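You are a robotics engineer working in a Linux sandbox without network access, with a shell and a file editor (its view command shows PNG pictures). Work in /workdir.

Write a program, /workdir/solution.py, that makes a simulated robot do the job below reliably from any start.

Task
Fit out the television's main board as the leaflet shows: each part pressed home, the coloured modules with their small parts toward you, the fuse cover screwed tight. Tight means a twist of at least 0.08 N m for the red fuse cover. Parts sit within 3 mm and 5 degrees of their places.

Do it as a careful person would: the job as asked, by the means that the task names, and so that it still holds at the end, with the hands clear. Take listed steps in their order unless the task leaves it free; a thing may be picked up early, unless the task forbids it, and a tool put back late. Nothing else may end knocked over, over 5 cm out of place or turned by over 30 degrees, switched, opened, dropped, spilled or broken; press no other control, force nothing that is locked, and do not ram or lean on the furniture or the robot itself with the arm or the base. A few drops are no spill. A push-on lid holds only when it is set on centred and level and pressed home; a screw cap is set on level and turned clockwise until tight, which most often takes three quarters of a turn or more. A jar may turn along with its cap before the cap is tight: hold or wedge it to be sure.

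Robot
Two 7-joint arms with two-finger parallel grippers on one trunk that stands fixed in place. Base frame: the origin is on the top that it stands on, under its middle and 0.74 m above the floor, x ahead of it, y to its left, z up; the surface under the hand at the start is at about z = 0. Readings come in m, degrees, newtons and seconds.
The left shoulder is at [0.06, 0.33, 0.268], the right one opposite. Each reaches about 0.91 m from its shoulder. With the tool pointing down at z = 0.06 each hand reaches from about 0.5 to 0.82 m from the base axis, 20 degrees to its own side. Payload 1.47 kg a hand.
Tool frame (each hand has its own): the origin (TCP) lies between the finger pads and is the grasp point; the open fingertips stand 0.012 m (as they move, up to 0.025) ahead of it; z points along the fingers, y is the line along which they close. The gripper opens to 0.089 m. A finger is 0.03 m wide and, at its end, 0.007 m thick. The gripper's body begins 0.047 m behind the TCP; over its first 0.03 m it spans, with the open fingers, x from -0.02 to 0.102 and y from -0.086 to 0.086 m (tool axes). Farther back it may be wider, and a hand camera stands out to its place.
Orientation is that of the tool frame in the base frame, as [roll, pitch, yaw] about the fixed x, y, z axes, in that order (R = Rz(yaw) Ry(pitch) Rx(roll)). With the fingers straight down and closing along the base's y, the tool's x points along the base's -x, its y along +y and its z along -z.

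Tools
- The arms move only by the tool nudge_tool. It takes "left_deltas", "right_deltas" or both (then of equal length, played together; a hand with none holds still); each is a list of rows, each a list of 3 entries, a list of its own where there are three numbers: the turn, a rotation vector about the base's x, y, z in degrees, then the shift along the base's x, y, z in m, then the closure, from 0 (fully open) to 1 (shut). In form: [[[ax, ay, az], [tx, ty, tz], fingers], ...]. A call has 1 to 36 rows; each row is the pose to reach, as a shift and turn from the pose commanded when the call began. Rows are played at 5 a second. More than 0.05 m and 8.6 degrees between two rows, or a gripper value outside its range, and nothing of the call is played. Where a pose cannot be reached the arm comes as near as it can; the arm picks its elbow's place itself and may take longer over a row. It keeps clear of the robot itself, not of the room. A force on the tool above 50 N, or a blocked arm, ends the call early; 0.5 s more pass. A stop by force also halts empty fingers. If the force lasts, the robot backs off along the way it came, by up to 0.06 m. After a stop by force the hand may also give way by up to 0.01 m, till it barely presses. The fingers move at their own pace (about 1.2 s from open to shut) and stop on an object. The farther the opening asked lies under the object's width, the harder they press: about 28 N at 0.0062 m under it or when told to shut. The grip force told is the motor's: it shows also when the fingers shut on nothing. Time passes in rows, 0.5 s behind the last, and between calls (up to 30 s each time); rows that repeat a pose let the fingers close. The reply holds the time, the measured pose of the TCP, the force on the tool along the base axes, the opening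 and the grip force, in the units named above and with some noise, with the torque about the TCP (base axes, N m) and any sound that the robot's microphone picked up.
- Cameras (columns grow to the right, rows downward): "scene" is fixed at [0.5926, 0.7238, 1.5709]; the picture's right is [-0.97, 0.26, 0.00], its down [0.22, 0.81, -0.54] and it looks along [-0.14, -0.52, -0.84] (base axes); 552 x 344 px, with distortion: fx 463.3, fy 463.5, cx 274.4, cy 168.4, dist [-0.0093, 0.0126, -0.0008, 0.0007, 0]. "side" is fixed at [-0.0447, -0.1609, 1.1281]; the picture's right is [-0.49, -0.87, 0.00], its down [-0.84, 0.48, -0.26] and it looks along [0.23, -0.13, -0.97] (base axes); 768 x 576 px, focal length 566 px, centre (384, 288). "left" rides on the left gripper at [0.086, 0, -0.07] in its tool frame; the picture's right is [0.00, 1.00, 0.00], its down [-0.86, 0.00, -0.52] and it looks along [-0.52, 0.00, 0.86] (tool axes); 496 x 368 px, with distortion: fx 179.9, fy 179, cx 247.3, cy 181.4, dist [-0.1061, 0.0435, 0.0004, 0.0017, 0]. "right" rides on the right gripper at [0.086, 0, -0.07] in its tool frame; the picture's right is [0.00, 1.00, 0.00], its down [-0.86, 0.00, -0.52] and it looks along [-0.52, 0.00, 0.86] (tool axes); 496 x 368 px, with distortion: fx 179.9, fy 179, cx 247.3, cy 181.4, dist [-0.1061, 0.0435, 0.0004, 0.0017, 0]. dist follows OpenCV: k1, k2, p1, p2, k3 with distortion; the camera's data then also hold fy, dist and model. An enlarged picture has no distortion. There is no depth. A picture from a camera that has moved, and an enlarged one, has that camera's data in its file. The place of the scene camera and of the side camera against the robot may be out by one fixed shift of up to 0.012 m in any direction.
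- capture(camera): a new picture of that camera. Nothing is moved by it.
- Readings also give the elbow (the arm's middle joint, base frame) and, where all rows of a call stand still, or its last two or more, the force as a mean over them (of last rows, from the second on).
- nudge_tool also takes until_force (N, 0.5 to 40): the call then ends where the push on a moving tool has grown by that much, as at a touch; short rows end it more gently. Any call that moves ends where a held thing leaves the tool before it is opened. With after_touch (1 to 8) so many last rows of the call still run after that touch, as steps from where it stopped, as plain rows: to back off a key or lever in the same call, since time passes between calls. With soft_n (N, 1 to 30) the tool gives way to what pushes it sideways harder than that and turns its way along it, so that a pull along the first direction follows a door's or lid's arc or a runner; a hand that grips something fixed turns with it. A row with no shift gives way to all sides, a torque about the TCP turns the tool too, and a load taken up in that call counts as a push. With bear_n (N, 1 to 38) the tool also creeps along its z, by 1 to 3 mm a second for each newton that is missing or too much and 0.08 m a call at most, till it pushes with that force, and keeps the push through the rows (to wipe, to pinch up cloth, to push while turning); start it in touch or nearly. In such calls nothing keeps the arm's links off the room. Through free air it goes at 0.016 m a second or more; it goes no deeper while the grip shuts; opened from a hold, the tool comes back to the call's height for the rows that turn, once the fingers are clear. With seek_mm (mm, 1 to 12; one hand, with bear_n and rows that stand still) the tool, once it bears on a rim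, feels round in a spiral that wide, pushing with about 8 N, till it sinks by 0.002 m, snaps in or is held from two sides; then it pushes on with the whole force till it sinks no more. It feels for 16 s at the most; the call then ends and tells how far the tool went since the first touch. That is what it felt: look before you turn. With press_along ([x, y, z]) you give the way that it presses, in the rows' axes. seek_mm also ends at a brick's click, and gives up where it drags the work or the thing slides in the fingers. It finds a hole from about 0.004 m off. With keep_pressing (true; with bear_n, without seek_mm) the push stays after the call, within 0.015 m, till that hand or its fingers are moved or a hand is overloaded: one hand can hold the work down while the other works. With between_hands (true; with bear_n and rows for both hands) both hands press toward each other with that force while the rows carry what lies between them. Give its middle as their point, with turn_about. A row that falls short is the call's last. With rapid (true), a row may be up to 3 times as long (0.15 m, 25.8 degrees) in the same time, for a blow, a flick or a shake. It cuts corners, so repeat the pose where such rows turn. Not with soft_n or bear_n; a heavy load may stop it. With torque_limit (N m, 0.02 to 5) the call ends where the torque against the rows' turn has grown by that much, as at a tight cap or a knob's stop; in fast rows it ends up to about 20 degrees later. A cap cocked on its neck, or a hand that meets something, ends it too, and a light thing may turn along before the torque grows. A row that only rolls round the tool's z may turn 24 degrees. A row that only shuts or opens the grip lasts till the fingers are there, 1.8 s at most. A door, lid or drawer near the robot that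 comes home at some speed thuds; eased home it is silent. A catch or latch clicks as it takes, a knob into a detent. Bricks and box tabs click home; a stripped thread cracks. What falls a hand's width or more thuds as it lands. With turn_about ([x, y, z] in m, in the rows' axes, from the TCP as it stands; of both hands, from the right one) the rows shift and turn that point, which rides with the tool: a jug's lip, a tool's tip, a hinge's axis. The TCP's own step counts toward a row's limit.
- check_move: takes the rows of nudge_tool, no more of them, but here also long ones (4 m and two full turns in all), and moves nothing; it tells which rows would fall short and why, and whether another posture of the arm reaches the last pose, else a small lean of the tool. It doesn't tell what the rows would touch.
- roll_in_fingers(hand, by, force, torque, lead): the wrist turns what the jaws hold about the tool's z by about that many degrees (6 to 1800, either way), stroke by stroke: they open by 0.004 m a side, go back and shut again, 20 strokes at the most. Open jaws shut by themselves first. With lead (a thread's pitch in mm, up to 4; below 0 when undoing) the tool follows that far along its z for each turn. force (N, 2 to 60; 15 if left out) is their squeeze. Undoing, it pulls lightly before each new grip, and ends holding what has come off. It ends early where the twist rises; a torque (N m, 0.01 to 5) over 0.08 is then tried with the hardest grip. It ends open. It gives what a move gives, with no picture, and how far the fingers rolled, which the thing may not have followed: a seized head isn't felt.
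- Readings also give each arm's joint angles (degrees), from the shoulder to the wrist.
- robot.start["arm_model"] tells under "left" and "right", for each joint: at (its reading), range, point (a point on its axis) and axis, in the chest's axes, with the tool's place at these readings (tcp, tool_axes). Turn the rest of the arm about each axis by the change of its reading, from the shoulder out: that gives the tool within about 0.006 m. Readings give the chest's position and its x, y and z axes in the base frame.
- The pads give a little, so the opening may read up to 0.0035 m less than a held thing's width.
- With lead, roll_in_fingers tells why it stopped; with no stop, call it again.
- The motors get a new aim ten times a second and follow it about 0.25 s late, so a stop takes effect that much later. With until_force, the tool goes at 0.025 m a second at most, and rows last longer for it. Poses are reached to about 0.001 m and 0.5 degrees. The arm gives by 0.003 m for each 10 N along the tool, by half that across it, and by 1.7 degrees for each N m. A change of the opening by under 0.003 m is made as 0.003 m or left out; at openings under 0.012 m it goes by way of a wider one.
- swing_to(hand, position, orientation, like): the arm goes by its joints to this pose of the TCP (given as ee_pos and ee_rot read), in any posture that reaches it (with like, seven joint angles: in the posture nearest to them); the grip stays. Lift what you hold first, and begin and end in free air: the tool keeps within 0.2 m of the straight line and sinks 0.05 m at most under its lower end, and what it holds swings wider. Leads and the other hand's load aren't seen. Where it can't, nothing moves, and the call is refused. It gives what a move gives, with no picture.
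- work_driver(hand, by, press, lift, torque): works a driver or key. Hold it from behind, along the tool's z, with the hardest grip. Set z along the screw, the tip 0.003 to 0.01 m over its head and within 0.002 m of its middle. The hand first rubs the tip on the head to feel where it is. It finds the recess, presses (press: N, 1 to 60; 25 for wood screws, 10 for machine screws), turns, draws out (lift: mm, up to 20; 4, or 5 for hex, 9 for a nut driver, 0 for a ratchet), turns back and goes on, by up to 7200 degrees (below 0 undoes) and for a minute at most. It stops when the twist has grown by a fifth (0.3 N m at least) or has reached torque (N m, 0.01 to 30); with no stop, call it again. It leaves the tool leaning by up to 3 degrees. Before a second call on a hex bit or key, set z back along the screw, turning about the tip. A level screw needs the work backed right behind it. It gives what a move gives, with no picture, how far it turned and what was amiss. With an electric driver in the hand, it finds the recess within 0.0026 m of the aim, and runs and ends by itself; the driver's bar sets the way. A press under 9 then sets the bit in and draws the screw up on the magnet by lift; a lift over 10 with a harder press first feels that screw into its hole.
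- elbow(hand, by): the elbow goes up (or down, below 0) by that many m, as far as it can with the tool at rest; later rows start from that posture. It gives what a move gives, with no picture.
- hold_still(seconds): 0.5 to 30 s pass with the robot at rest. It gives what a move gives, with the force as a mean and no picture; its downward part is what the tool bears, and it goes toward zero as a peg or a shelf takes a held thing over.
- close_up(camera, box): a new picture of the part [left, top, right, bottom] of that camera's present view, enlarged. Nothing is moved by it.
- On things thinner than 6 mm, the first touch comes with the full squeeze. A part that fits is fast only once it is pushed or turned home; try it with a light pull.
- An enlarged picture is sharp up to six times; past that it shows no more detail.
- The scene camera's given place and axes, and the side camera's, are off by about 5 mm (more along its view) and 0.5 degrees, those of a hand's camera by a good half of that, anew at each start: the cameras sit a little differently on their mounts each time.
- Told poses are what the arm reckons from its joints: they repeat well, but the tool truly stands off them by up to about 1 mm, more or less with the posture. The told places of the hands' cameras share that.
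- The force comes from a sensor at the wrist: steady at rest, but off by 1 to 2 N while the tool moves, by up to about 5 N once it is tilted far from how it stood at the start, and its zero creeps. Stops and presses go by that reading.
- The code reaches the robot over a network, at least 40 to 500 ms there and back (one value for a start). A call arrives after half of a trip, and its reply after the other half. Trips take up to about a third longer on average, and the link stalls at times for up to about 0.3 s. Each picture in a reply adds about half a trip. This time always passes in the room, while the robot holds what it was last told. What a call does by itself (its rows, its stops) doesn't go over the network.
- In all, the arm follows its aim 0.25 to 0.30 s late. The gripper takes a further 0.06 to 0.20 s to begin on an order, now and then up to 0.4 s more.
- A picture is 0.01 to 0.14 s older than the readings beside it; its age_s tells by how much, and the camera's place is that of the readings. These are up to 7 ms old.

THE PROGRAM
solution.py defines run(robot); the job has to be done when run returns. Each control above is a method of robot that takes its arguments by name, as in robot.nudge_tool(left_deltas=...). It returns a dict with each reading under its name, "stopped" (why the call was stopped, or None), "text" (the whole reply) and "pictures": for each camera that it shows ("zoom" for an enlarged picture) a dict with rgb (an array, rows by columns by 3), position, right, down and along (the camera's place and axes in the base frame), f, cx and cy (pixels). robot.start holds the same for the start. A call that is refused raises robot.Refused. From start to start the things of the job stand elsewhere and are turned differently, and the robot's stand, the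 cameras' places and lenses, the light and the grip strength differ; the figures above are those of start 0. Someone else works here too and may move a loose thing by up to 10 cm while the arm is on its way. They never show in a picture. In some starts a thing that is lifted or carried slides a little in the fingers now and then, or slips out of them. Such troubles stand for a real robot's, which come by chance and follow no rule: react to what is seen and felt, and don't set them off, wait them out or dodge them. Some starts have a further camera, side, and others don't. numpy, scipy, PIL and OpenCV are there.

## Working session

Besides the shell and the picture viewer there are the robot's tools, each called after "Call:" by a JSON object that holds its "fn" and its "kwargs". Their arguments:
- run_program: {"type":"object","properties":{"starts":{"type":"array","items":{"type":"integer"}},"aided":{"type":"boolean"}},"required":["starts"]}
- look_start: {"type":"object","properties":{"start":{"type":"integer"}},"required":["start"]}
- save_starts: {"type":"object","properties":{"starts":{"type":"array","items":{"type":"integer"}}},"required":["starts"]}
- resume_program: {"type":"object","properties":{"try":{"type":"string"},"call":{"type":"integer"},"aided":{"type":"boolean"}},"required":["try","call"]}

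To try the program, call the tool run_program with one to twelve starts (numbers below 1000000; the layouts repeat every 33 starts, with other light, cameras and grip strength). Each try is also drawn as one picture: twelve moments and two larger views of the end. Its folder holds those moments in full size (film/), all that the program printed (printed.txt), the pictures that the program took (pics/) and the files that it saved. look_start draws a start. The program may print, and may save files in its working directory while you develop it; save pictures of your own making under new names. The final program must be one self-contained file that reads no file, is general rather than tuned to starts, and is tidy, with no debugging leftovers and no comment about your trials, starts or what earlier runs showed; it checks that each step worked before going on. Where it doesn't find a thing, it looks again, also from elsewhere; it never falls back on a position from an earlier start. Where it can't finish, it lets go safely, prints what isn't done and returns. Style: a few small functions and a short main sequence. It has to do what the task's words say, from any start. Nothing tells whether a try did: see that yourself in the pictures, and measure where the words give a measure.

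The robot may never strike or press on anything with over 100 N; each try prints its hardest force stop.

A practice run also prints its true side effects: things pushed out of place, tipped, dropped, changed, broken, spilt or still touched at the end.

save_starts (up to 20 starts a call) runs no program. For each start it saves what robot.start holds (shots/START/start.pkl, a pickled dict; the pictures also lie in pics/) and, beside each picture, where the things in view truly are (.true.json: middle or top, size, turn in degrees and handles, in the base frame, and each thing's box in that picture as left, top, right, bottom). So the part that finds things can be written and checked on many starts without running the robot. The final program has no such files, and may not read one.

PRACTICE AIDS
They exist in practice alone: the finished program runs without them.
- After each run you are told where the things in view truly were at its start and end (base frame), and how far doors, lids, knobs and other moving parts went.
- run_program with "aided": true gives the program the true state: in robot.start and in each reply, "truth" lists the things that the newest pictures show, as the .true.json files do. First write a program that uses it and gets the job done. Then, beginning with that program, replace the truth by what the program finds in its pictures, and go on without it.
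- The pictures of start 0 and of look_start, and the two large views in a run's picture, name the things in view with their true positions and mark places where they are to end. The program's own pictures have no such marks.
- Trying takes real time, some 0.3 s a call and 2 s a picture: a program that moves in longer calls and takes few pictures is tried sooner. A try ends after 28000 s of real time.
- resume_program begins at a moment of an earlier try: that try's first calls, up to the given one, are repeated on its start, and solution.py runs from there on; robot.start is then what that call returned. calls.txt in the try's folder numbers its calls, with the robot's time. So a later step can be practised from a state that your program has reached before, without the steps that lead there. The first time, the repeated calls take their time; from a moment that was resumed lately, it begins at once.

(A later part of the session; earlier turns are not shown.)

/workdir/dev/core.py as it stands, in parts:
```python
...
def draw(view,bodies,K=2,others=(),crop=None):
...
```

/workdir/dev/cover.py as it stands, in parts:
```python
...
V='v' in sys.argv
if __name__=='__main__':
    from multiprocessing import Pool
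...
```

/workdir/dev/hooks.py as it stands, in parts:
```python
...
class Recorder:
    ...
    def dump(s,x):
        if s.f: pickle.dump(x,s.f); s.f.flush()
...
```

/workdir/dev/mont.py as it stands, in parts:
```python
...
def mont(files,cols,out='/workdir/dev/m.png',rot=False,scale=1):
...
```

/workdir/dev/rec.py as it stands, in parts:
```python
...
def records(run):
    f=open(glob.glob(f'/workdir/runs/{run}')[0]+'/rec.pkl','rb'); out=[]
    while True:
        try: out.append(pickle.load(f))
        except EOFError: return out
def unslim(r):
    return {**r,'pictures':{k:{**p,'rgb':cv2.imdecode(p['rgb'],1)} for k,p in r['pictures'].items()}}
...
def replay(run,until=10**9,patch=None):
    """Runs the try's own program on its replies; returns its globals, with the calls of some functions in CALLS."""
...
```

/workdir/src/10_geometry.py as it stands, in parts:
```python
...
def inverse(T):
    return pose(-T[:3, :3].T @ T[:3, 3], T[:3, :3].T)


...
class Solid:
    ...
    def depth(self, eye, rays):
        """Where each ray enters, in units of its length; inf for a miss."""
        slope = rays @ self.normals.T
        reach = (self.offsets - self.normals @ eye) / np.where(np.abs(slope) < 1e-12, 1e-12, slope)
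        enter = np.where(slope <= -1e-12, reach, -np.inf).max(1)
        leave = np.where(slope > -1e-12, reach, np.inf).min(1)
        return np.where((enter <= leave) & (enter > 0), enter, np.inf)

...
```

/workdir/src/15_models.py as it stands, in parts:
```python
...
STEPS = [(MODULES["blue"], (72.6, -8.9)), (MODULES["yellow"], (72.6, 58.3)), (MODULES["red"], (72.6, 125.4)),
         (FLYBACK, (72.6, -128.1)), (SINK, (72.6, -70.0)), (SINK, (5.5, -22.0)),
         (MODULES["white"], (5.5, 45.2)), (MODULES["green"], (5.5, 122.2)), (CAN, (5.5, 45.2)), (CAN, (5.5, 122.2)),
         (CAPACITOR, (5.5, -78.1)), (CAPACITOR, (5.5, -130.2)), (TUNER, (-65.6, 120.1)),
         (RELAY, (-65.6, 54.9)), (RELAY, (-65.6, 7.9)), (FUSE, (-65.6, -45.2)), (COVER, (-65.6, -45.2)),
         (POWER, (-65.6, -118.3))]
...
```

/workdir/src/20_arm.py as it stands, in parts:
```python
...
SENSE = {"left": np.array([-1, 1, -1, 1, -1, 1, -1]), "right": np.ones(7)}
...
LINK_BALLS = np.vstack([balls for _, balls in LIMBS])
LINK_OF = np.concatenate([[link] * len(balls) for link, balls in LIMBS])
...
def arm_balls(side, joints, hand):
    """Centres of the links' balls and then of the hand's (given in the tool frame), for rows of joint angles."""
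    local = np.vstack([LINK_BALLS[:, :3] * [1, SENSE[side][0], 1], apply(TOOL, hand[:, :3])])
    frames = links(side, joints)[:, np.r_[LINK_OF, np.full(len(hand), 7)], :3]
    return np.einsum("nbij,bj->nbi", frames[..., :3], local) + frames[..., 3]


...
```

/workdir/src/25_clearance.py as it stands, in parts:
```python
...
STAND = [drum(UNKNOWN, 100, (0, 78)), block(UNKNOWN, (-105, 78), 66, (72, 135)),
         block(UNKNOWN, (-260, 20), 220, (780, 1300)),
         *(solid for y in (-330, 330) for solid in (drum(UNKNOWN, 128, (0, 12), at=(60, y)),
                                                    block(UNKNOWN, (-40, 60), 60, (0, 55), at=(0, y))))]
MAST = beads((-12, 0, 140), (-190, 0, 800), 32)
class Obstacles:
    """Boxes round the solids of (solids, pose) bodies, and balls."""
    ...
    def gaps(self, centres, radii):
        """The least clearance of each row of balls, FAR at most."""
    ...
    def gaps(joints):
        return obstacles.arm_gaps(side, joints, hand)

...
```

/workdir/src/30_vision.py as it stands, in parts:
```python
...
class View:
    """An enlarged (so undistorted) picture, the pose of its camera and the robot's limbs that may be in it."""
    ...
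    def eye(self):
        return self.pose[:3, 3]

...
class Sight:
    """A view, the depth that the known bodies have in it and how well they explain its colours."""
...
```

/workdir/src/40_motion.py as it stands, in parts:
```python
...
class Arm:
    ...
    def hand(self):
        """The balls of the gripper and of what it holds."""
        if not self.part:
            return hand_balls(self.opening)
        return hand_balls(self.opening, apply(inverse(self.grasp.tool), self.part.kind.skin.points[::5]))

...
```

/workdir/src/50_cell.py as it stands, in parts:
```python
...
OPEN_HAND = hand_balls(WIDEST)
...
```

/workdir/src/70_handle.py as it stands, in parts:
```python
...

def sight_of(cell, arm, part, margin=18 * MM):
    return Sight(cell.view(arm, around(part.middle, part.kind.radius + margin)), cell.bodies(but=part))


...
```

```bash
cd /workdir && export OMP_NUM_THREADS=1 OPENBLAS_NUM_THREADS=1; cat > dev/t13.py <<'E'
from core import *
from rec import *
np.set_printoptions(precision=0)
for run,a,b in (('015_start10',78,106),('015_start6',190,197)):
    R=records(run); last=None
    for k,(n,kw,r) in enumerate(R):
        if a<=k<=b and n=='swing_to':
            s=kw['hand']; o='left' if s=='right' else 'right'
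            q0=np.array(last[s+'_joint angles'])*SENSE[s]; q=np.array(kw['like'])*SENSE[s]
            line=np.linspace(q0,q,9); hand=OPEN_HAND[OPEN_HAND[:,3]>0]
            c=arm_balls(s,line,hand); radii,link=np.r_[LINK_BALLS[:,3],hand[:,3]],np.r_[LINK_OF,np.full(len(hand),7)]
            O=Obstacles([(STAND,np.eye(4))],MAST); g=O.gaps(c[:,link>=2],radii[link>=2])
            print(k,s,q0,'->',q,np.array(kw['position'])*1e3,'REF' if isinstance(r,str) else np.array(r[s+'_joint angles'])*SENSE[s],g*1e3, np.array(last[o+'_joint angles'])*SENSE[o])
        if not isinstance(r,str) and 'left_ee_pos' in r: last=r
E
python3 dev/t13.py
```

```text
78 right [ 72. -60.  55. 160.  16.  82. 112.] -> [ 89. -42.  67. 150.  15.  82. 132.] [-103. -208.  142.] [ 88. -43.  67. 150.  16.  82. 131.] [40. 40. 40. 40. 40. 40. 40. 40. 40.] [ -1. -20.   0.  68.   0. 122.  -0.]
81 right [ 88. -43.  68. 150.  16.  82. 131.] -> [ 69. -65.  25. 105.  12.  97. 109.] [ -95. -148.  569.] [ 94. -54.  25. 106.  -6.  96. 128.] [40. 40. 40. 40. 40. 31. 26. 40. 40.] [ -1. -20.   0.  68.   0. 122.  -0.]
82 right [ 94. -54.  25. 106.  -6.  96. 128.] -> [ 47. -37.  13.  87.  -3. 109.  64.] [ 163. -110.  607.] [ 46. -38.  13.  88.  -2. 108.  63.] [40. 40. 40. 40. 23.  9.  1. 15. 35.] [ -1. -20.   0.  68.   0. 122.  -0.]
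83 right [ 46. -38.  13.  88.  -2. 108.  63.] -> [  0. -20.   0.  68.   0. 122.   0.] [ 330. -330.  618.] [ -0. -20.  -0.  68.   0. 122.  -0.] [34. 40. 40. 40. 40. 40. 40. 40. 40.] [ -1. -20.   0.  68.   0. 122.  -0.]
84 left [ -1. -20.   0.  68.   0. 122.  -0.] -> [-27. -11. -13.  90.  -4. 112.  22.] [309.  89. 451.] [-26. -12. -14.  90.  -4. 112.  22.] [40. 40. 40. 40. 40. 40. 40. 40. 40.] [ -0. -20.  -0.  68.   0. 122.  -0.]
85 left [-26. -12. -14.  90.  -4. 112.  22.] -> [-53.  -2. -26. 111.  -9. 102.  45.] [ 83.   0. 275.] [-45.  -2. -34. 111.  -9. 102.  45.] [40. 40. 40. 40. 40. 40. 40. 40. 40.] [  0. -20.  -0.  68.   0. 122.   0.]
86 left [-45.  -2. -34. 111.  -9. 102.  45.] -> [-51.   7. -33. 125. -15.  46.  80.] [  75. -160.  155.] REF [40. 40. 40. 40. 40. 40. 40. 40. 40.] [  0. -20.  -0.  68.   0. 122.   0.]
87 left [-45.  -2. -34. 111.  -9. 102.  45.] -> [-48.   2. -33. 118. -12.  74.  63.] [ 75. -88. 203.] [-46.   3. -35. 118. -12.  74.  62.] [40. 40. 40. 40. 40. 40. 40. 40. 40.] [  0. -20.  -0.  68.   0. 122.   0.]
88 left [-46.   3. -35. 118. -12.  74.  62.] -> [-51.   7. -33. 125. -15.  46.  80.] [  75. -160.  155.] REF [40. 40. 40. 40. 40. 40. 40. 40. 40.] [  0. -20.  -0.  68.   0. 122.   0.]
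89 left [-46.   3. -35. 118. -12.  74.  62.] -> [-42.   6. -38. 118. -11.  77.  57.] [ 82. -70. 185.] [-46.   6. -34. 118. -11.  77.  58.] [40. 40. 40. 40. 40. 40. 40. 40. 40.] [  0. -20.  -0.  68.   0. 122.   0.]
90 left [-46.   6. -34. 118. -11.  77.  58.] -> [-38.   9. -40. 118. -10.  80.  52.] [ 88. -52. 171.] [-38.   9. -41. 118. -10.  80.  52.] [40. 40. 40. 40. 40. 40. 40. 40. 40.] [  0. -20.  -0.  68.   0. 122.   0.]
91 left [-38.   9. -41. 118. -10.  80.  52.] -> [-34.  12. -43. 118.  -9.  82.  47.] [ 92. -34. 161.] [-34.  12. -43. 118.  -9.  82.  47.] [40. 40. 40. 40. 40. 40. 40. 40. 40.] [  0. -20.  -0.  68.   0. 122.   0.]
92 left [-34.  12. -43. 118.  -9.  82.  47.] -> [-40.  10. -40. 121. -11.  70.  58.] [ 84. -78. 149.] [-40.  11. -40. 120. -11.  70.  58.] [40. 40. 40. 40. 40. 40. 40. 40. 40.] [  0. -20.  -0.  68.   0. 122.   0.]
93 left [-40.  11. -40. 120. -11.  70.  58.] -> [-45.   9. -36. 123. -13.  58.  69.] [  79. -120.  147.] [-44.   9. -38. 122. -13.  58.  69.] [40. 40. 40. 40. 40. 40. 40. 40. 40.] [  0. -20.  -0.  68.   0. 122.   0.]
94 left [-44.   9. -38. 122. -13.  58.  69.] -> [-51.   7. -33. 125. -15.  46.  80.] [  75. -160.  155.] REF [40. 40. 40. 40. 40. 40. 40. 40. 40.] [  0. -20.  -0.  68.   0. 122.   0.]
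95 left [-44.   9. -38. 122. -13.  58.  69.] -> [-43. -17. -36. 138. -13.  64.  46.] [106. -20. 182.] [-43. -18. -36. 138. -13.  64.  46.] [40. 40. 40. 40. 40. 37. 35. 34. 34.] [  0. -20.  -0.  68.   0. 122.   0.]
96 left [-43. -18. -36. 138. -13.  64.  46.] -> [-51.   7. -33. 125. -15.  46.  80.] [  75. -160.  155.] REF [34. 34. 36. 39. 40. 40. 40. 40. 40.] [  0. -20.  -0.  68.   0. 122.   0.]
97 left [-43. -18. -36. 138. -13.  64.  46.] -> [-43. -17. -37. 133. -14.  70.  53.] [ 91. -25. 208.] [-45. -18. -36. 134. -14.  70.  53.] [34. 34. 34. 34. 34. 33. 33. 33. 33.] [  0. -20.  -0.  68.   0. 122.   0.]
98 left [-45. -18. -36. 134. -14.  70.  53.] -> [-43. -17. -37. 128. -15.  77.  60.] [ 74. -28. 235.] [-44. -17. -37. 128. -14.  77.  60.] [33. 33. 33. 32. 32. 32. 32. 33. 32.] [  0. -20.  -0.  68.   0. 122.   0.]
99 left [-44. -17. -37. 128. -14.  77.  60.] -> [-47.  -5. -35. 126. -15.  61.  70.] [ 75. -99. 199.] [-44.  -5. -38. 126. -15.  62.  70.] [32. 33. 33. 35. 36. 39. 40. 40. 40.] [  0. -20.  -0.  68.   0. 122.   0.]
100 left [-44.  -5. -38. 126. -15.  62.  70.] -> [-51.   7. -33. 125. -15.  46.  80.] [  75. -160.  155.] REF [40. 40. 40. 40. 40. 40. 40. 40. 40.] [  0. -20.  -0.  68.   0. 122.   0.]
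101 left [-44.  -5. -38. 126. -15.  62.  70.] -> [-44.  -7. -37. 127. -11.  64.  64.] [ 94. -81. 199.] [-43.  -7. -38. 128. -11.  64.  64.] [40. 40. 40. 40. 40. 40. 40. 40. 40.] [  0. -20.  -0.  68.   0. 122.   0.]
102 left [-43.  -7. -38. 128. -11.  64.  64.] -> [-43.  -9. -37. 128.  -8.  66.  58.] [113. -61. 199.] [-42.  -9. -38. 129.  -8.  66.  58.] [40. 40. 40. 40. 40. 40. 40. 40. 40.] [  0. -20.  -0.  68.   0. 122.   0.]
103 left [-42.  -9. -38. 129.  -8.  66.  58.] -> [-42. -11. -36. 130.  -4.  68.  52.] [132. -41. 200.] [-40. -11. -38. 130.  -4.  68.  52.] [40. 40. 40. 40. 40. 40. 40. 40. 40.] [  0. -20.  -0.  68.   0. 122.   0.]
104 left [-40. -11. -38. 130.  -4.  68.  52.] -> [-44.  -5. -36. 128.  -8.  61.  61.] [112. -84. 185.] [-42.  -5. -38. 128.  -8.  60.  61.] [40. 40. 40. 40. 40. 40. 40. 40. 40.] [  0. -20.  -0.  68.   0. 122.   0.]
105 left [-42.  -5. -38. 128.  -8.  60.  61.] -> [-47.   1. -34. 126. -12.  53.  71.] [  92. -124.  171.] [-43.   1. -39. 126. -12.  53.  71.] [40. 40. 40. 40. 40. 40. 40. 40. 40.] [  0. -20.  -0.  68.   0. 122.   0.]
106 left [-43.   1. -39. 126. -12.  53.  71.] -> [-51.   7. -33. 125. -15.  46.  80.] [  75. -160.  155.] REF [40. 40. 40. 40. 40. 40. 40. 40. 40.] [  0. -20.  -0.  68.   0. 122.   0.]
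193 right [   8.   29.   69.  119.  -13.   94. -156.] -> [ -0.  29.  78. 112. -38. 103.  19.] [278. -30. 193.] REF [31. 34. 40. 40. 40. 40. 40. 40. 40.] [ -0. -20.  -0.  68.   0. 122.  -0.]
194 right [   8.   29.   69.  119.  -13.   94. -156.] -> [  1.  31.  80. 120. -21.  95. -84.] [156. -31. 159.] [  1.  30.  80. 120. -20.  95. -84.] [31. 27. 26. 28. 33. 40. 40. 40. 40.] [ -0. -20.  -0.  68.   0. 122.  -0.]
195 right [  1.  30.  80. 120. -20.  95. -84.] -> [ -6.  33.  91. 121. -29.  96. -12.] [175. -21. 180.] [ -6.  31.  91. 121. -28.  95. -14.] [40. 40. 40. 40. 40. 40. 40. 40. 40.] [ -0. -20.  -0.  68.   0. 122.  -0.]
196 right [ -6.  31.  91. 121. -28.  95. -14.] -> [ -6.  37.  90. 124. -31. 100.   3.] [172. -58. 162.] [ -6.  35.  90. 124. -30.  99.   1.] [40. 40. 40. 40. 40. 40. 40. 40. 40.] [ -0. -20.  -0.  68.   0. 122.  -0.]
197 right [ -6.  35.  90. 124. -30.  99.   1.] -> [ -5.  43.  89. 128. -34. 105.  20.] [170. -94. 147.] [ -5.  43.  89. 127. -34. 106.  20.] [40. 40. 40. 40. 40. 40. 40. 40. 40.] [ -0. -20.  -0.  68.   0. 122.  -0.]
```

```bash
cd /workdir && export OMP_NUM_THREADS=1 OPENBLAS_NUM_THREADS=1; cat > dev/t13.py <<'E'
from core import *
from rec import *
np.set_printoptions(precision=0)
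rows=[]
for run in sorted(glob.glob('runs/01[4-9]*')):
    R=records(run[5:]); last=None
    for k,(n,kw,r) in enumerate(R):
        if n=='swing_to':
            s=kw['hand']; o='left' if s=='right' else 'right'
            q=np.array(kw['like'])*SENSE[s]; hand=OPEN_HAND[OPEN_HAND[:,3]>0]
            radii,link=np.r_[LINK_BALLS[:,3],hand[:,3]],np.r_[LINK_OF,np.full(len(hand),7)]
            c=arm_balls(s,q[None],hand)[0]; c2=arm_balls(o,(np.array(last[o+'_joint angles'])*SENSE[o])[None],hand)[0]
            d=np.linalg.norm(c[:,None]-c2,axis=2)-radii[:,None]-radii; i,j=np.unravel_index(d.argmin(),d.shape)
            rows.append((round(d.min()*1e3),run[5:],k,link[i],link[j],'REF' if isinstance(r,str) else 'ok',q))
        if not isinstance(r,str) and 'left_ee_pos' in r: last=r
for r in sorted(rows,key=lambda r:r[0])[:20]: print(*r)
E
python3 dev/t13.py
```

```text
12 015_start10 86 7 2 REF [-51.   7. -33. 125. -15.  46.  80.]
12 015_start10 88 7 2 REF [-51.   7. -33. 125. -15.  46.  80.]
12 015_start10 94 7 2 REF [-51.   7. -33. 125. -15.  46.  80.]
12 015_start10 96 7 2 REF [-51.   7. -33. 125. -15.  46.  80.]
12 015_start10 100 7 2 REF [-51.   7. -33. 125. -15.  46.  80.]
12 015_start10 106 7 2 REF [-51.   7. -33. 125. -15.  46.  80.]
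15 015_start8 92 5 2 ok [ -42.   88.  -95.  115.  123.  146. -136.]
16 015_start8 76 6 2 ok [-42.  17. -48. 116.  31.  66.  44.]
21 015_start10 93 7 2 ok [-45.   9. -36. 123. -13.  58.  69.]
22 015_start10 105 7 2 ok [-47.   1. -34. 126. -12.  53.  71.]
24 015_start8 91 5 2 ok [ -40.   52.  -70.  121.  105.  128. -105.]
33 015_start6 212 7 2 ok [-52.  21. -33. 104.  13.  77.   0.]
34 015_start10 87 7 2 ok [-48.   2. -33. 118. -12.  74.  63.]
38 015_start10 89 7 2 ok [-42.   6. -38. 118. -11.  77.  57.]
40 014_start3 127 7 2 ok [ 38.   6.  43. 125.  14.  54.  72.]
40 015_start10 92 7 2 ok [-40.  10. -40. 121. -11.  70.  58.]
40 015_start10 148 6 2 ok [-54.  28. -30.  96.  16.  87.   0.]
41 015_start10 104 7 2 ok [-44.  -5. -36. 128.  -8.  61.  61.]
43 015_start10 99 7 2 ok [-47.  -5. -35. 126. -15.  61.  70.]
48 015_start10 101 7 2 ok [-44.  -7. -37. 127. -11.  64.  64.]
```

```bash
cd /workdir && for s in 7 11 9; do echo "## $s"; cut -c1-420 runs/015_start$s/log.txt | tail -n +4 | head -32; done; cat dev/cover.log | head -40
```

```text
## 7
  60   102 survey (7.1s) missing [] green  [407 142  31]; blue m [408 229  31]; red mo [348 141  32]; white  [346 229  31]; yellow [288 229  29]; fuse [ 288 -524   20]; shield [211 -18  28]; shield [493  94  28]; flybac [ 602 -420   17]; power  [ 513 -308   18]; tuner [203 300   6]; relay [ 514 -395    9]; capaci [ 158 -127   12]; fuse c [ 578 -537   13]; capaci [ 109 -465   12]; relay [ 486 -538   14]; heat s [ 447 
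  60   102 ==== STEP 15 fuse
  66   113 pinpoint (0.1s)   fuse [ 287.  -524.2   22.4] z[   0    1 -100] y[   0 -100   -1] sup 0.68 gain [634. 339.]
  69   116 pinpoint (0.2s)   fuse [ 287.2 -524.6   22.4] z[   1    0 -100] y[   0 -100    0] sup 0.67 gain [962. 500.]
  69   116 inspect (0.7s) fuse [ 287.2 -524.6   22.4] z[   1    0 -100] y[   0 -100    0] moved [-1.2 -0.2  2.6] T[long f [0.2 0.4 0.4] -90.0 0 [0.006, 0.038]]
  69   116 SETBACK there is no way to take the fuse
  69   116 ==== STEP 16 fuse cover
  75   126 pinpoint (0.2s)   fuse cover [ 577.7 -538.3   14.3] z[  3  -1 100] y[  0 100   1] sup 0.62 gain [7465. 1906.]
  75   126 inspect (0.5s) fuse cover [ 577.7 -538.3   14.3] z[  3  -1 100] y[  0 100   1] moved [-0.7 -0.9  1.4] 
  75   126 first_move (0.3s) right stopovers 0 cost 1.7 lean 2/0 w 22.8 open 37/37 tool [-0. -0. 31.] to [ 293.9 -184.9   37.4]
  84   146 take (0.2s) refined [ 0.  -0.1  0.3 -2.1 -0.5  0. ] opening 22.8
  89   152 check_hold (0.2s)   sup 0.50 change [ 0.5  0.8 -0.8 -0.   0.7 -0. ]
 107   170 probe fuse cover off [ 0.3  0.  12.7  0.1  0.1  0.1] 69.9:-0(-0,0) 67.9:-0(0,-0) 66.6:-0(0,0) 64.9:-0(0,0) 63.4:-0(0,0) 62.5:-0(0,0) 60.6:-0(0,0) 59.3:-0(0,0) 57.0:-0(0,0) 55.9:-0(0,0) 55.0:-0(-0,0) 52.7:-0(0,0) 51.6:-0(0,0) 50.8:0(0,-0) 50.7:6(-2,-4)
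 108   221    text  | fingers rolled: 720.0 | strokes: 5
 108   221 rolled -5.900000000000002 0.0346 [-0.8  0.1  0.2] [  3.2 -25.9  33.6 167.3  25.5  36.1 103.4]
 109   258    . roll_in_fingers the twist at the wrist rose to the torque asked for []
 109   258    text  | fingers rolled: 352.0 | strokes: 4 | stopped: the twist at the wrist rose to the torque asked for
 109   258 rolled -1.600000000000004 0.0338 [-0.6  0.2  0.2] [ 11.6 -23.5  23.8 167.5  17.2  34.4  56.2]
 112   262 let_go (0.0s)   [ 293.5 -185.4   55.6] z[ -2   0 100] y[-99  12  -2] 
 112   262 ==== STEP 3 flyback transformer
 118   274 pinpoint (0.2s)   flyback transformer [ 603.1 -421.    15.7] z[-61  79  -2] y[-79 -61   0] sup 0.48 gain [16924.  5503.]
 118   274 pinpoint (0.2s)   flyback transformer [ 606.7 -423.6   10.7] z[-54  81 -23] y[-67 -25  70] sup 0.22 gain [17265.  5660.] tumbled
 118   274 inspect (0.6s) flyback transformer [ 603.1 -421.    15.7] z[-61  79  -2] y[-79 -61   0] moved [ 0.9 -1.  -0.9] T[flybac [ 0.1  1.  -0.3] -142.0 90 [0.0, 0.031]]
 118   274 first_move (0.5s) right stopovers 1 cost 2.6 lean 16/75 w 46.0 open 60/60 tool [-21.4   0.   39.9] to [ 630.2 -579.1    0. ]
 127   297 take (0.3s) refined [ 0.1 -0.1  0.2  0.4  0.5  0.1] opening 46.0
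 130   302 check_hold (0.2s)   sup 0.62 change [-0.1 -0.4  0.2  0.1  0.7  0.1]
 133   311 lower (0.0s)   2.5 by [ 0.2 -0.2 -5.5  0.  -0.1 -0. ] force [0.7 0.  1.3] foot z 0.1 
 136   315 let_go (0.0s)   [ 629.9 -579.8   30.1] z[  0   0 100] y[  0 100   0] T[flybac [-1.1  0.2  0.1] 91.0 0 [0.0, 0.06]]
 143   327 pinpoint (0.2s)   flyback transformer [ 630.9 -579.3   29.4] z[  0   0 100] y[ -2 100   0] sup 0.55 gain [15065.  4508.]
 143   327 inspect (0.6s) flyback transformer [ 630.9 -579.3   29.4] z[  0   0 100] y[ -2 100   0] moved [ 1.   0.5 -0.7] T[flybac [-0.1  0.7 -0.6] 91.0 0 [0.0, 0.06]]
 143   327 first_move (0.1s) right stopovers 0 cost 1.3 lean 0/0 w 30.5 open 44/44 tool [-0.  -0.  51.7] to [ 432.2 -267.6   28.6]
 149   337 SETBACK the flyback transformer isn't where it was
## 11
  49    77 survey (2.9s) missing [] green  [409 342  31]; red mo [348 342  30]; blue m [409 429  30]; yellow [288 429  30]; white  [347 429  32]; fuse [ 289 -324   22]; shield [133 189  27]; shield [512  25  28]; flybac [ 255 -152   13]; tuner [208  95   9]; heat s [ 504 -153   10]; capaci [ 583 -237   10]; relay [ 198 -117   12]; capaci [220 -13  11]; fuse c [ 686 -289   13]; relay [ 337 -158    9]; power  [ 197 -40
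  49    77 ==== STEP 15 fuse
  58    99 pinpoint (0.1s)   fuse [ 287.6 -324.4   22.1] z[ -1  -1 100] y[  0 100   1] sup 0.63 gain [472. 326.]
  61   103 pinpoint (0.2s)   fuse [ 287.8 -324.7   21.8] z[   1   -1 -100] y[   0 -100    1] sup 0.69 gain [759. 496.]
  61   103 inspect (0.8s) fuse [ 287.8 -324.7   21.8] z[   1   -1 -100] y[   0 -100    1] moved [-1.2 -0.3  0.1] T[long f [ 0.8  0.3 -0.2] -90.0 0 [0.006, 0.038]]
  61   103 SETBACK there is no way to take the fuse
  61   103 ==== STEP 16 fuse cover
  67   112 pinpoint (0.2s)   fuse cover [ 685.1 -289.7   14.9] z[ -1  -1 100] y[  0 100   1] sup 0.52 gain [7088. 1873.]
  70   117 pinpoint (0.3s)   fuse cover [ 685.1 -289.6   15.1] z[  1   1 100] y[  0 100  -1] sup 0.51 gain [10498.  2814.]
  70   117 inspect (0.9s) fuse cover [ 685.1 -289.6   15.1] z[  1   1 100] y[  0 100  -1] moved [-1.  -0.9  2.5] 
  70   117 first_move (0.3s) right stopovers 0 cost 1.6 lean 1/0 w 22.8 open 37/37 tool [-0. -0. 26.] to [294.8  15.9  37.7]
  79   139 take (0.2s) refined [ 0.6  0.6  0.7  0.4 -0.7  0. ] opening 22.8
  85   147 check_hold (0.2s)   sup 0.48 change [-0.1  0.8 -0.8  0.1 -0.2  0. ]
 102   165 probe fuse cover off [ 0.3  0.6 13.7 -0.1 -0.2  0. ] 69.5:-0(0,-0) 68.0:0(-0,-0) 65.7:-0(0,-0) 64.6:-0(0,-0) 63.5:0(0,-0) 61.6:-0(-0,-0) 60.2:-0(-0,-0) 59.1:-0(0,-0) 57.0:-0(0,-0) 56.0:0(0,-0) 54.4:0(0,-0) 53.2:0(-0,-0) 51.7:2(0,-0) 51.7:6(-0,-2)
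 103   206    text  | fingers rolled: 720.0 | strokes: 5
 103   206 rolled -4.799999999999999 0.0348 [0.3 0.1 0.1] [ 20.8   6.8  34.5 139.1  -5.2  35.5  59.5]
 104   256    . roll_in_fingers the twist at the wrist rose to the torque asked for []
 104   256    text  | fingers rolled: 569.0 | strokes: 6 | stopped: the twist at the wrist rose to the torque asked for
 104   256 rolled -3.299999999999997 0.0348 [-0.3  0.  -0.2] [ 26.    6.7  29.3 139.4  -4.1  34.7  34.5]
 107   261 let_go (0.0s)   [293.9  14.4  56.4] z[  2  -1 100] y[59 81  0] 
 107   261 ==== STEP 4 heat sink
 113   271 pinpoint (0.3s)   heat sink [ 504.3 -152.7   10. ] z[74 67  0] y[ 67 -74   1] sup 0.71 gain [7840. 2087.]
 113   271 inspect (0.6s) heat sink [ 504.3 -152.7   10. ] z[74 67  0] y[ 67 -74   1] moved [ 0.5 -0.1  0.3] 
 113   271 first_move (0.7s) right stopovers 2 cost 1.0 lean 0/0 w 34.0 open 48/48 tool [21.5 -0.  17. ] to [ 505.3 -190.2    9. ]
 122   293 take (0.3s) refined [-0.5 -0.5  0.4  0.3  0.4  0. ] opening 34.0
 124   297 check_hold (0.2s)   sup 0.77 change [-0.3  0.6  0.4  0.1 -0.3  0. ]
 127   306 lower (0.0s)   2.5 by [ 0.4  0.2 -4.1  0.   0.   0. ] force [-0.4  0.2  0.8] foot z 10.3 
 130   311 let_go (0.0s)   [ 490.9 -198.6   10.2] z[-87 -50   0] y[-50  87   0] 
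 136   323 pinpoint (0.3s)   heat sink [ 490.1 -198.5   10.1] z[-87 -49   0] y[ 49 -87  -1] sup 0.60 gain [7321. 2091.]
 136   323 inspect (0.5s) heat sink [ 490.1 -198.5   10.1] z[-87 -49   0] y[ 49 -87  -1] moved [-0.8  0.  -0.2] 
 136   323 first_move (0.5s) left stopovers 1 cost 2.7 lean 30/60 w 31.0 open 45/45 tool [-25.1   0.   31.5] to [ 490.6 -198.7    0. ]
 147   348 take (0.3s) refined [-1.8 -0.1 -0.1  0.2 -1.5  0.1] opening 31.9
## 9
  51    89 survey (3.3s) missing [] green  [309 341  31]; blue m [308 428  30]; red mo [248 341  31]; yellow [187 429  33]; white  [247 428  32]; fuse [ 187 -325   21]; flybac [396  95  17]; shield [392 373  26]; capaci [ 375 -163   13]; fuse c [384  -7  15]; heat s [106  62  10]; relay [ 221 -146   11]; heat s [270 524   6]; power  [ 384 -303   17]; capaci [ 502 -340   15]; relay [ 228 -267   22]; shield [387 503  2
  51    89 ==== STEP 10 capacitor
  58   107 pinpoint (0.1s)   capacitor [ 376.6 -162.5   13. ] z[31 95 -3] y[ 95 -31   0] sup 0.51 gain [6908. 2508.]
  58   107 inspect (0.5s) capacitor [ 376.6 -162.5   13. ] z[31 95 -3] y[ 95 -31   0] moved [ 1.7  0.5 -0.3] T[smooth [-0.4 -0.5  1. ] 163.0 90 [0.0, 0.024]]
  58   107 first_move (0.8s) right stopovers 1 cost 2.8 lean 32/60 w 23.8 open 38/38 tool [25.3  0.  35.5] to [ 349.9 -420.     0. ]
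  67   134 take (0.3s) refined [ 0.6  0.1  0.3  0.4 -0.1  1.3] opening 24.8
  70   140 check_hold (0.2s)   sup 0.62 change [ 0.8  0.3 -0.   0.   0.2  0. ]
  73   150 lower (0.0s)   2.5 by [ 0.1  0.1 -3.   0.   0.   0. ] force [-0.2  0.   0.6] foot z 1.5 
  76   154 let_go (0.0s)   [ 350.  -420.7   22.4] z[  0   0 100] y[-51  86   0] T[smooth [1.  1.3 1.4] -60.0 0 [0.0, 0.042]]
  84   170 pinpoint (0.2s)   capacitor [ 348.6 -421.6   22. ] z[  0   1 100] y[  0 100  -1] sup 0.57 gain [4885. 2398.]
  84   170 inspect (0.5s) capacitor [ 348.6 -421.6   22. ] z[  0   1 100] y[  0 100  -1] moved [-1.5 -1.  -0.3] T[smooth [-0.4  0.4  1. ] -60.0 0 [0.0, 0.042]]
  84   170 first_move (0.4s) right stopovers 0 cost 2.2 lean 0/0 w 23.8 open 38/38 tool [-0.   0.  42.8] to [265.2 -18.1  29. ]
  94   194 take (0.4s) refined [-0.2  0.3  0.9 -0.   0.4 -0. ] opening 24.8
  98   201 check_hold (0.1s)   sup 0.62 change [-0.2  0.6  0.2 -0.2  0.8  0. ]
 118   225    . nudge_tool None ['heard: snap']
 120   228 probe capacitor off [ 0.3  0.3 -0.8  0.2  0.5  0.1] 46.4:-0(0,0) 44.9:0(0,0) 43.2:0(0,0) 42.2:0(0,-0) 40.0:0(0,-0) 38.9:-0(0,-0) 38.4:3(0,-1) 37.9:6(1,-3) 34.5:0(1,-2) 33.0:0(1,-2) 31.7:0(1,-1) 31.0:3(1,-2) 31.0:6(1,-3) 30.8:11(-1,-4) 30.8:14(-2,-5) 30.6:20(-4,-7) 29.4:22(-6,-9) heard: snap 29.3:27(-9,-9) 28.2:26(-8,-8)
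 123   232 let_go (0.0s)   [264.8 -17.3  49.3] z[  0   0 100] y[-100    0    0] T[smooth [-0.2  0.7  0.3] 32.0 0 [0.028, 0.07]]
 123   232 ==== STEP 12 tuner
 134   253 pinpoint (0.2s)   tuner [256.3 515.1   8.3] z[23 97  0] y[-97  23  -1] sup 0.63 gain [8917. 4886.]
 134   253 inspect (0.5s) tuner [256.3 515.1   8.3] z[23 97  0] y[-97  23  -1] moved [ 10.9   6.1 -15.3] T[tuner  [ 0.3  1.1 -0.7] 167.0 90 [0.0, 0.018]]
 134   253 SETBACK there is no way to take the tuner
 140   264 END wall 205 cpu 15
0 1 26.1 4.5  r0 r0 r0 r1 r2!heat - l0 r0 r0 l0 r1 r1 r1 r2!rela r1 r0 r1!fuse r2!powe
0 0 26.7 5.2  r0 r0 r0 r1 r2!heat - l0 r0 r0 l0 r2!capa r2!capa l1 r1 r2!rela r0 r1!fuse r1
1 0 17.2 3.6  l0 l0 r0 r1 r1 - l0 l0 l0 l0 r1 r2!capa l2!tune FAIL:relay[-131. -138.    9.] r1 r0 - r2!powe
1 1 18.2 3.8  l0 l0 r0 r2!flyb l1 - l0 l0 l0 l0 r2!capa r2!capa r1 l2!rela r1 r0 - r2!powe
2 1 18.9 4.0  l0 l0 l0 r1 r2!heat - l0 l0 l0 l0 r2!capa l1 r2!tune r1 r1 r0 l0 r1
2 0 21.6 4.2  l0 l0 l0 l1 r2!heat - l0 l0 l0 l0 r1 r1 r2!tune l1 r2!rela r0 l0 r2!powe
3 0 19.3 3.8  r0 r0 r0 r1 r2!heat r2!heat r0 l0 l0 r0 r2!capa r1 r2!tune r1 r1 - r1!fuse r1
3 1 21.7 3.8  r0 r0 r0 r2!flyb r2!heat r1 r0 l0 l0 r0 r1 r2!capa r1 r2!rela r2!rela - r1!fuse r1
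4 0 17.8 3.7  l0 l0 l0 r1 r2!heat r2!heat l0 l0 l0 l0 r2!capa l1 l2!tune FAIL:relay[-237.   10.    9.] r2!rela - - l1
4 1 17.3 3.7  l0 l0 l0 r1 r2!heat r1 l0 l0 l0 l0 l1 r1 l2!tune FAIL:relay[-237.   10.    9.] r1 - - l1
5 0 17.6 3.7  l0 r0 l0 r1 r2!heat - l0 l0 r0 l0 r1 l1 r2!tune r1 r2!rela r0 - r2!powe
5 1 16.8 3.2  l0 r0 l0 r1 r1 - l0 l0 r0 l0 r1 l1 l1 r1 r2!rela r0 - r1
6 0 20.2 3.9  l0 l0 l0 l2!flyb r2!heat - l0 l0 l0 l0 r1 r1 l1 r1 r1 r0 l0 l2!powe
6 1 21.5 4.0  l0 l0 l0 l1 r1 - l0 l0 l0 l0 r2!capa l2!capa l1 r2!rela r2!rela r0 l0 l2!powe
7 0 18.3 4.0  l0 l0 r0 r2!flyb r1 - l0 l0 l0 l0 r1 r1 r1 r1 r1 r0 - r2!powe
7 1 18.2 3.6  l0 l0 r0 r1 r1 - l0 l0 l0 l0 l1 r1 r2!tune r1 r2!rela r0 - r2!powe
8 0 20.1 4.0  l0 l0 r0 r1 r2!heat r1 l0 l0 l0 l0 r2!capa r1 l1 r1 l2!rela - r1!fuse r1
8 1 21.4 3.9  l0 l0 r0 r1 r2!heat r1 l0 l0 l0 l0 r2!capa r1 r1 r1 l2!rela - r1!fuse r2!powe
9 0 22.0 4.1  l0 l0 r0 r2!flyb r2!heat - l0 l0 l0 l0 r1 l2!capa l1 l1 l1 l0 l0 r1
9 1 18.8 3.3  l0 l0 r0 r2!flyb r2!heat - l0 l0 l0 l0 l1 l1 r1 l2!rela FAIL:relay[ -42. -201.    9.] l0 l0 l1
10 0 18.2 4.3  l0 l0 r0 r1 r1 - l0 l0 l0 l0 l2!capa r1 l1 r2!rela r1 r0 - r2!powe
10 1 18.4 4.5  l0 l0 r0 r1 r1 - l0 l0 l0 l0 l2!capa r2!capa l2!tune r1 r1 r0 - r2!powe
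11 0 18.3 3.6  l0 l0 l0 l1 r1 - l0 l0 r0 r0 r1 r1 r1 l2!rela l1 r0 - r2!powe
11 1 18.3 3.9  l0 l0 l0 r1 l1 - l0 l0 r0 r0 r1 r2!capa l1 l1 r1 r0 - l2!powe
12 0 18.7 4.0  r0 r0 l0 r2!flyb r1 r2!heat r0 r0 l0 r0 r1 r1 l2!tune r1 FAIL:relay[-110. -202.    9.] - - r1
12 1 18.1 3.3  r0 r0 l0 r2!flyb r2!heat r2!heat r0 r0 l0 r0 r1 r1 l1 r1 FAIL:relay[-110. -202.    9.] - - r1
13 0 20.0 4.2  l0 l0 l0 r1 r2!heat - l0 l0 r0 r0 l2!capa r1 l1 r2!rela r1 r0 - r1
13 1 19.9 3.6  l0 l0 l0 l1 r2!heat - l0 l0 r0 r0 l1 r2!capa l1 r2!rela r2!rela r0 - l1
14 1 18.0 3.4  l0 l0 r0 l2!flyb r1 - l0 l0 l0 r0 r1 r2!capa l2!tune l1 r1 r0 - r1
14 0 19.2 4.3  l0 l0 r0 l1 l2!heat - l0 l0 l0 r0 r2!capa r2!capa l1 r1 l1 r0 - r2!powe
15 1 18.6 4.0  l0 l0 l0 l1 l2!heat - l0 l0 l0 l0 r1 r2!capa l0 l2!rela r1 r0 l0 l1
15 0 20.3 4.7  l0 l0 l0 r2!flyb r1 - l0 l0 l0 l0 r2!capa r1 l0 l1 r1 r0 l0 l2!powe
16 1 18.7 4.1  l0 l0 l0 r2!flyb r1 - l0 l0 l0 l0 l2!capa r1 r1 r2!rela l2!rela r0 - l2!powe
16 0 20.2 4.8  l0 l0 l0 r2!flyb l1 - l0 l0 l0 l0 l2!capa r2!capa r2!tune r2!rela l2!rela r0 - l1
17 1 18.5 4.2  l0 l0 l0 r1 r2!heat - l0 l0 l0 l0 l2!capa r1 r1 l2!rela r1 r0 - r1
17 0 18.9 3.5  l0 l0 l0 l1 l1 - l0 l0 l0 FAIL:shiel[243. 246.  27.] l1 r2!capa r2!tune l2!rela l1 r0 - l2!powe
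18 0 20.3 4.3  l0 l0 l0 r2!flyb l2!heat - l0 l0 l0 l0 l1 l1 l1 l2!rela r1 r0 r0 r1
18 1 21.5 4.6  l0 l0 l0 r1 l2!heat - l0 l0 l0 l0 r2!capa l2!capa l2!tune r2!rela l1 r0 r0 r2!powe
19 0 19.0 4.2  l0 l0 l0 l1 r2!heat - l0 l0 l0 r0 l2!capa l2!capa l1 r2!rela r1 r0 - l1
19 1 19.9 3.4  l0 l0 l0 l2!flyb r2!heat - l0 l0 l0 r0 l1 l2!capa l1 r2!rela r1 r0 - l2!powe
```

```bash
cd /workdir && grep -h "probe" runs/015_start*/log.txt | grep -v cover | cut -c12- | sed -E 's/([0-9.]+:-?0\(-?0,-?0\) )+/... /g'; ls runs/015_start6; cat runs/015_start6/printed.txt | head; ls runs/015_start6/film
```

```text
probe relay off [ 1.4 -0.2  1.1  0.3  0.3  0. ] ... 37.5:2(1,0) 37.2:4(2,0) 36.6:7(2,1) 36.2:10(1,2) 36.0:12(1,4) 35.6:16(1,5) 34.5:17(0,6) 34.4:19(-0,7) 34.1:22(-0,8) 33.6:26(-1,9) 30.2:22(-0,8) heard: snap 30.1:25(-1,9) 30.1:27(-2,10)
probe heat sink off [-0.   0.1 -0.8 -0.1  0.1  0.1] ... 41.6:0(-0,1) 40.3:0(-1,0) 38.5:0(-1,0) ... 35.7:1(-3,-0) 34.0:2(-3,-0) 33.2:2(-3,-0) 31.1:2(-3,0) 30.4:4(-4,-1) 30.3:6(-5,-1) 30.0:9(-6,-2) 30.0:12(-8,-3) 29.9:14(-8,-4) 29.7:18(-10,-6) 29.7:21(-11,-6) 28.6:22(-12,-8) heard: snap 28.6:25(-13,-8) 28.2:27(-13,-8)
probe white module off [ 1.8 -0.7  1.1  0.2  0.7  0.2] ... 37.9:1(1,-0) 36.5:4(2,-0) 36.1:6(1,0) 35.8:9(-0,1) 34.5:11(-1,1) 34.3:15(-2,2) 34.2:19(-4,3) 33.6:23(-5,5) 33.6:24(-4,5) 30.2:22(-4,4) heard: snap 30.1:25(-6,5) 30.1:29(-7,5)
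probe shield can off [ 0.3 -2.4 -9.5 -0.  -0.1  0. ] ... 28.3:3(-0,1) 28.3:6(-2,2) 28.3:10(-3,3) 28.3:15(-5,5) 28.2:17(-6,5) 28.0:22(-8,7) 27.9:24(-8,7) 27.8:27(-10,8) 26.6:29(-9,8) 25.9:29(-9,8) 23.5:29(-9,7) 22.4:29(-10,6) 20.4:29(-10,5) 19.5:29(-10,6)
probe relay off [-0.1 -0.5  2.6  0.3  0.4  0. ] ... 42.2:-1(0,0) ... 38.5:2(-2,-0) 38.2:2(-2,-2) 36.8:5(-4,-1) 36.6:7(-4,-0) 35.7:10(-5,1) 35.1:11(-5,1) 34.6:14(-6,2) 32.9:14(-6,2) 31.7:16(-7,2) heard: snap 31.7:18(-8,3) 31.6:23(-8,5)
probe heat sink off [ 0.1  1.1 -1.8 -0.4  0.   0.2] ... 30.8:2(-0,-0) 30.7:6(-2,-1) 30.7:13(-4,-3) 30.6:16(-6,-4) 30.6:19(-7,-4) 30.5:25(-9,-6) 29.4:26(-10,-7) heard: snap 28.5:29(-10,-6) 27.2:30(-11,-6)
probe blue module off [ 2.3 -0.9  0.7 -0.5  0.3  0.1] ... 37.4:1(1,-0) 36.8:3(0,0) 36.6:4(0,1) 35.7:6(-1,2) 35.7:6(0,0) 35.4:10(-2,2) 35.4:11(-1,2) 35.4:14(-2,4) 35.4:16(-3,5) 35.4:19(-4,6) 35.3:20(-4,7) 35.1:24(-5,9) 35.1:26(-6,11) 35.0:27(-6,11) 34.8:29(-5,11) 32.3:26(-3,8) 29.7:27(-6,11) heard: snap 29.7:29(-7,12) 29.7:32(-8,14)
probe capacitor off [ 0.3  0.3 -0.8  0.2  0.5  0.1] ... 38.4:3(0,-1) 37.9:6(1,-3) 34.5:0(1,-2) 33.0:0(1,-2) 31.7:0(1,-1) 31.0:3(1,-2) 31.0:6(1,-3) 30.8:11(-1,-4) 30.8:14(-2,-5) 30.6:20(-4,-7) 29.4:22(-6,-9) heard: snap 29.3:27(-9,-9) 28.2:26(-8,-8)
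calls.txt
film
film.png
log.txt
pics
printed.txt
rec.pkl
solution.py
00_0s.png
01_29s.png
02_53s.png
03_74s.png
04_102s.png
05_130s.png
06_167s.png
07_207s.png
08_257s.png
09_304s.png
10_377s.png
11_456s.png
```

```bash
cd /workdir && export OMP_NUM_THREADS=1 OPENBLAS_NUM_THREADS=1; cat > dev/t14.py <<'E'
from core import *
from rec import *
ims=[]
for run,n in (('015_start6',4),('015_start7',2),('015_start11',4),('015_start8',2)):
    R=records(run); z=[r for nm,kw,r in R if nm=='close_up']
    ims+=[cv2.resize(unslim(r)['pictures']['zoom']['rgb'][...,::-1],(400,400)) for r in z[-n:]]
mont(ims,4)
E
python3 dev/t14.py
```

```text
(no output)
```

View /workdir/dev/m.png

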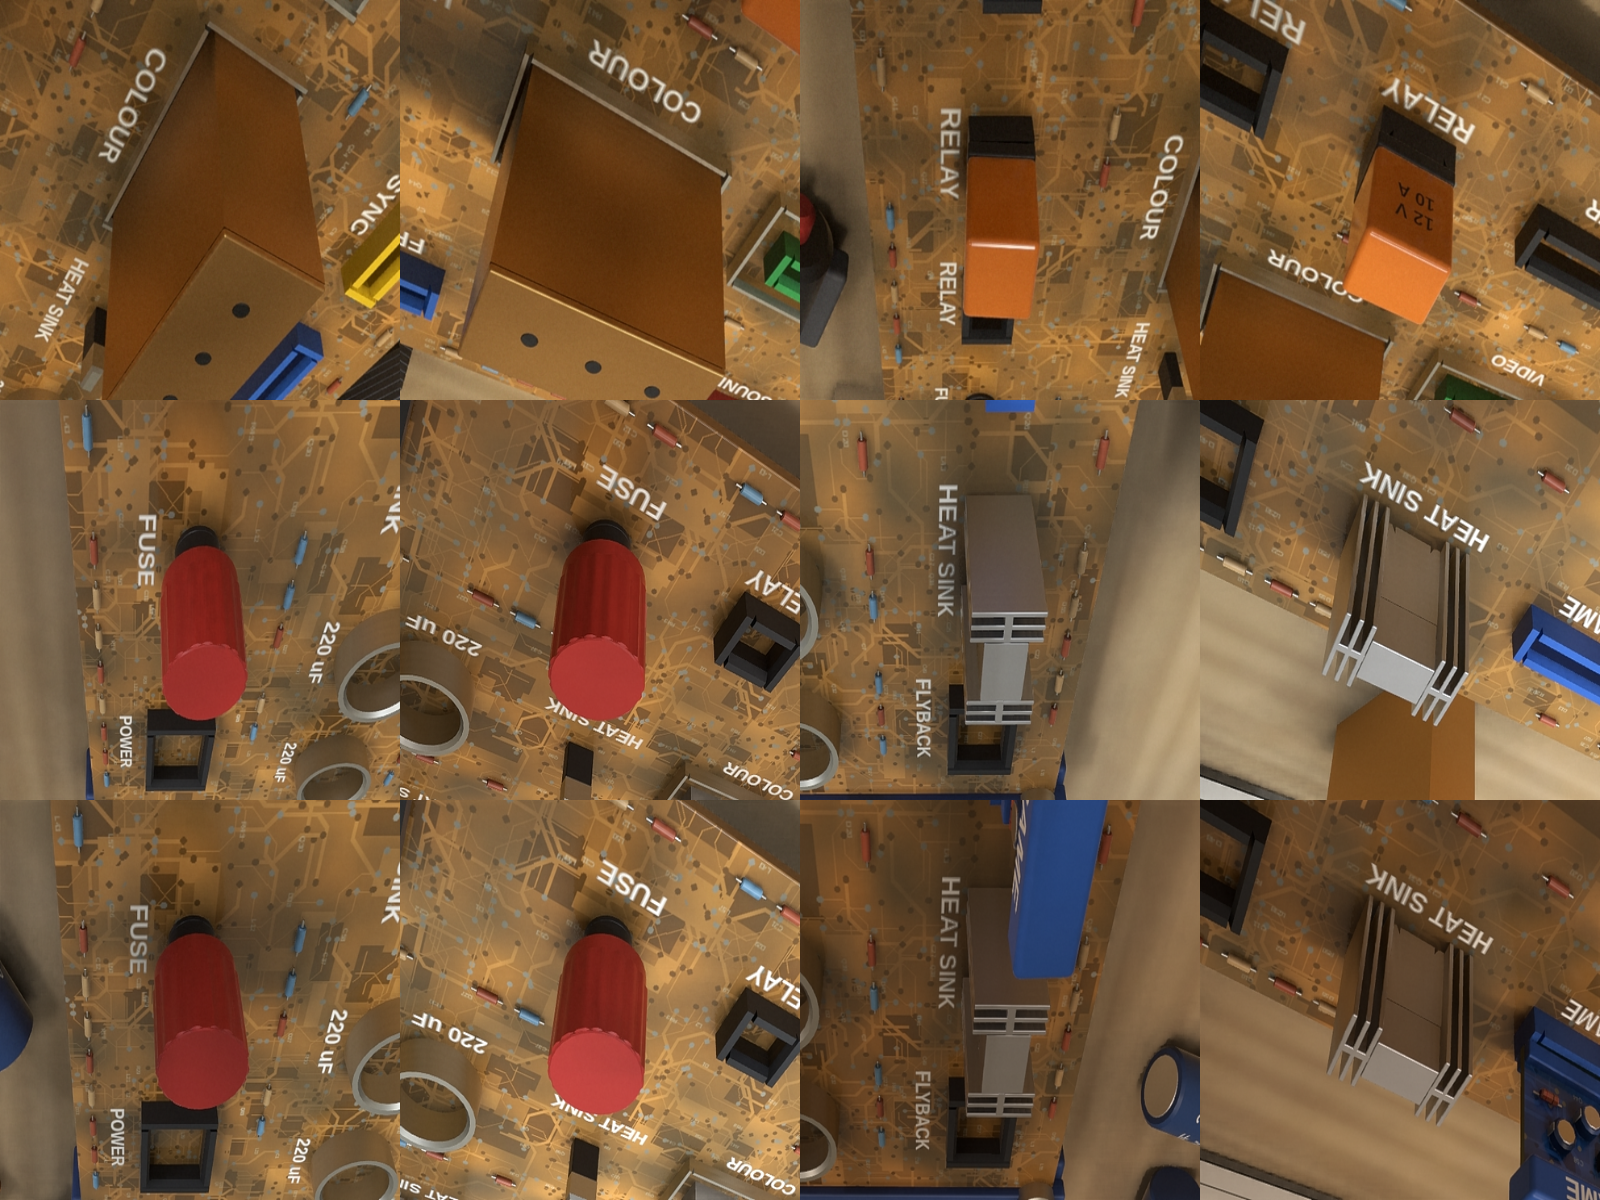

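```bash
cd /workdir && export OMP_NUM_THREADS=1 OPENBLAS_NUM_THREADS=1; cat > dev/harvest.py <<'E'
"""Collect the close sights of recorded runs: dev/sights/<run>.pkl holds (what, kind name, pose, views)."""
from core import *
from rec import *
import os
os.makedirs('dev/sights',exist_ok=True)
def slimview(v): return dict(rgb=cv2.imencode('.png',v.rgb.astype(np.uint8))[1],pose=v.pose,f=v.f,centre=v.centre,wood=v.wood)
def one(run):
    got=[]
    def patch(G):
        last={}
        f=G['sight_of']
        def g(*a,**k): s=f(*a,**k); last['s']=s; return s
        G['sight_of']=g
        def pack(s): return dict(slimview(s.view),depth=s.depth.astype(np.float32),colour=s.colour.astype(np.uint8))
        p=G['pinpoint']
        def q(kind,guesses,sights,*a,**k):
            r=p(kind,guesses,sights,*a,**k)
            if not a and not k: got.append(('free',kind.name,r[0],r[1],[pack(s) for s in sights],G['NOW'][0]))
            return r
        G['pinpoint']=q
        c=G['check_hold']
        def h(cell,arm):
            exp=arm.tcp@inverse(arm.grasp.tool); r=c(cell,arm); got.append(('held',arm.part.kind.name,arm.part.pose,r,[pack(last['s'])],G['NOW'][0],exp,arm.tcp)); return r
        G['check_hold']=h
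    replay(run,patch=patch); pickle.dump(got,open(f'dev/sights/{run}.pkl','wb')); print(run,len(got),flush=True)
def unpack(d):
    v=View(dict(rgb=cv2.imdecode(d['rgb'],1),position=d['pose'][:3,3],right=d['pose'][:3,0],down=d['pose'][:3,1],along=d['pose'][:3,2],f=d['f'],cx=d['centre'][0],cy=d['centre'][1]),np.eye(4),d['wood'],[])
    s=Sight(v,[]); s.depth,s.colour=d['depth'].astype(float),d['colour'].astype(int); v.sight=s; return s
def load(name,what=None,runs='*'):
    return [(f[11:-4],*g) for f in sorted(glob.glob(f'dev/sights/{runs}.pkl')) for g in pickle.load(open(f,'rb')) if g[1].startswith(name) and what in (None,g[0])]
if __name__=='__main__':
    from multiprocessing import Pool
    Pool(2).map(one,[r[5:] for a in sys.argv[1:] for r in sorted(glob.glob(f'runs/{a}*'))],1)
E
time python3 dev/harvest.py 014 015
cat > dev/t15.py <<'E'
from harvest import *
K={k.name:k for k,_ in STEPS}
ims=[]
for name,what,n in (('flyback','free',4),('flyback','held',2),('power','free',4),('power','held',2),('fuse cover','free',2),('fuse cover','held',2),('fuse','free',2)):
    L=[g for g in load(name,what) if K[g[2]].name.startswith(name) and (name!='fuse' or g[2]=='fuse')]
    V=[(g,d) for g in L for d in g[5]]
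    for g,d in V[::max(1,len(V)//n)][:n]:
        s=unpack(d); im=draw(s.view,[(K[g[2]].solids,g[3])],K=2,crop=40); f=330/max(im.shape[:2]); ims.append(cv2.resize(im,None,fx=f,fy=f,interpolation=cv2.INTER_AREA))
mont(ims,6)
E
python3 dev/t15.py
```

```text
014_start0 6
014_start1 7
014_start2 10
014_start3 10
015_start10 9
015_start11 11
015_start7 7
015_start6 9
015_start9 5
015_start8 8
real	1m36.765s
user	2m54.808s
sys	0m5.504s
```

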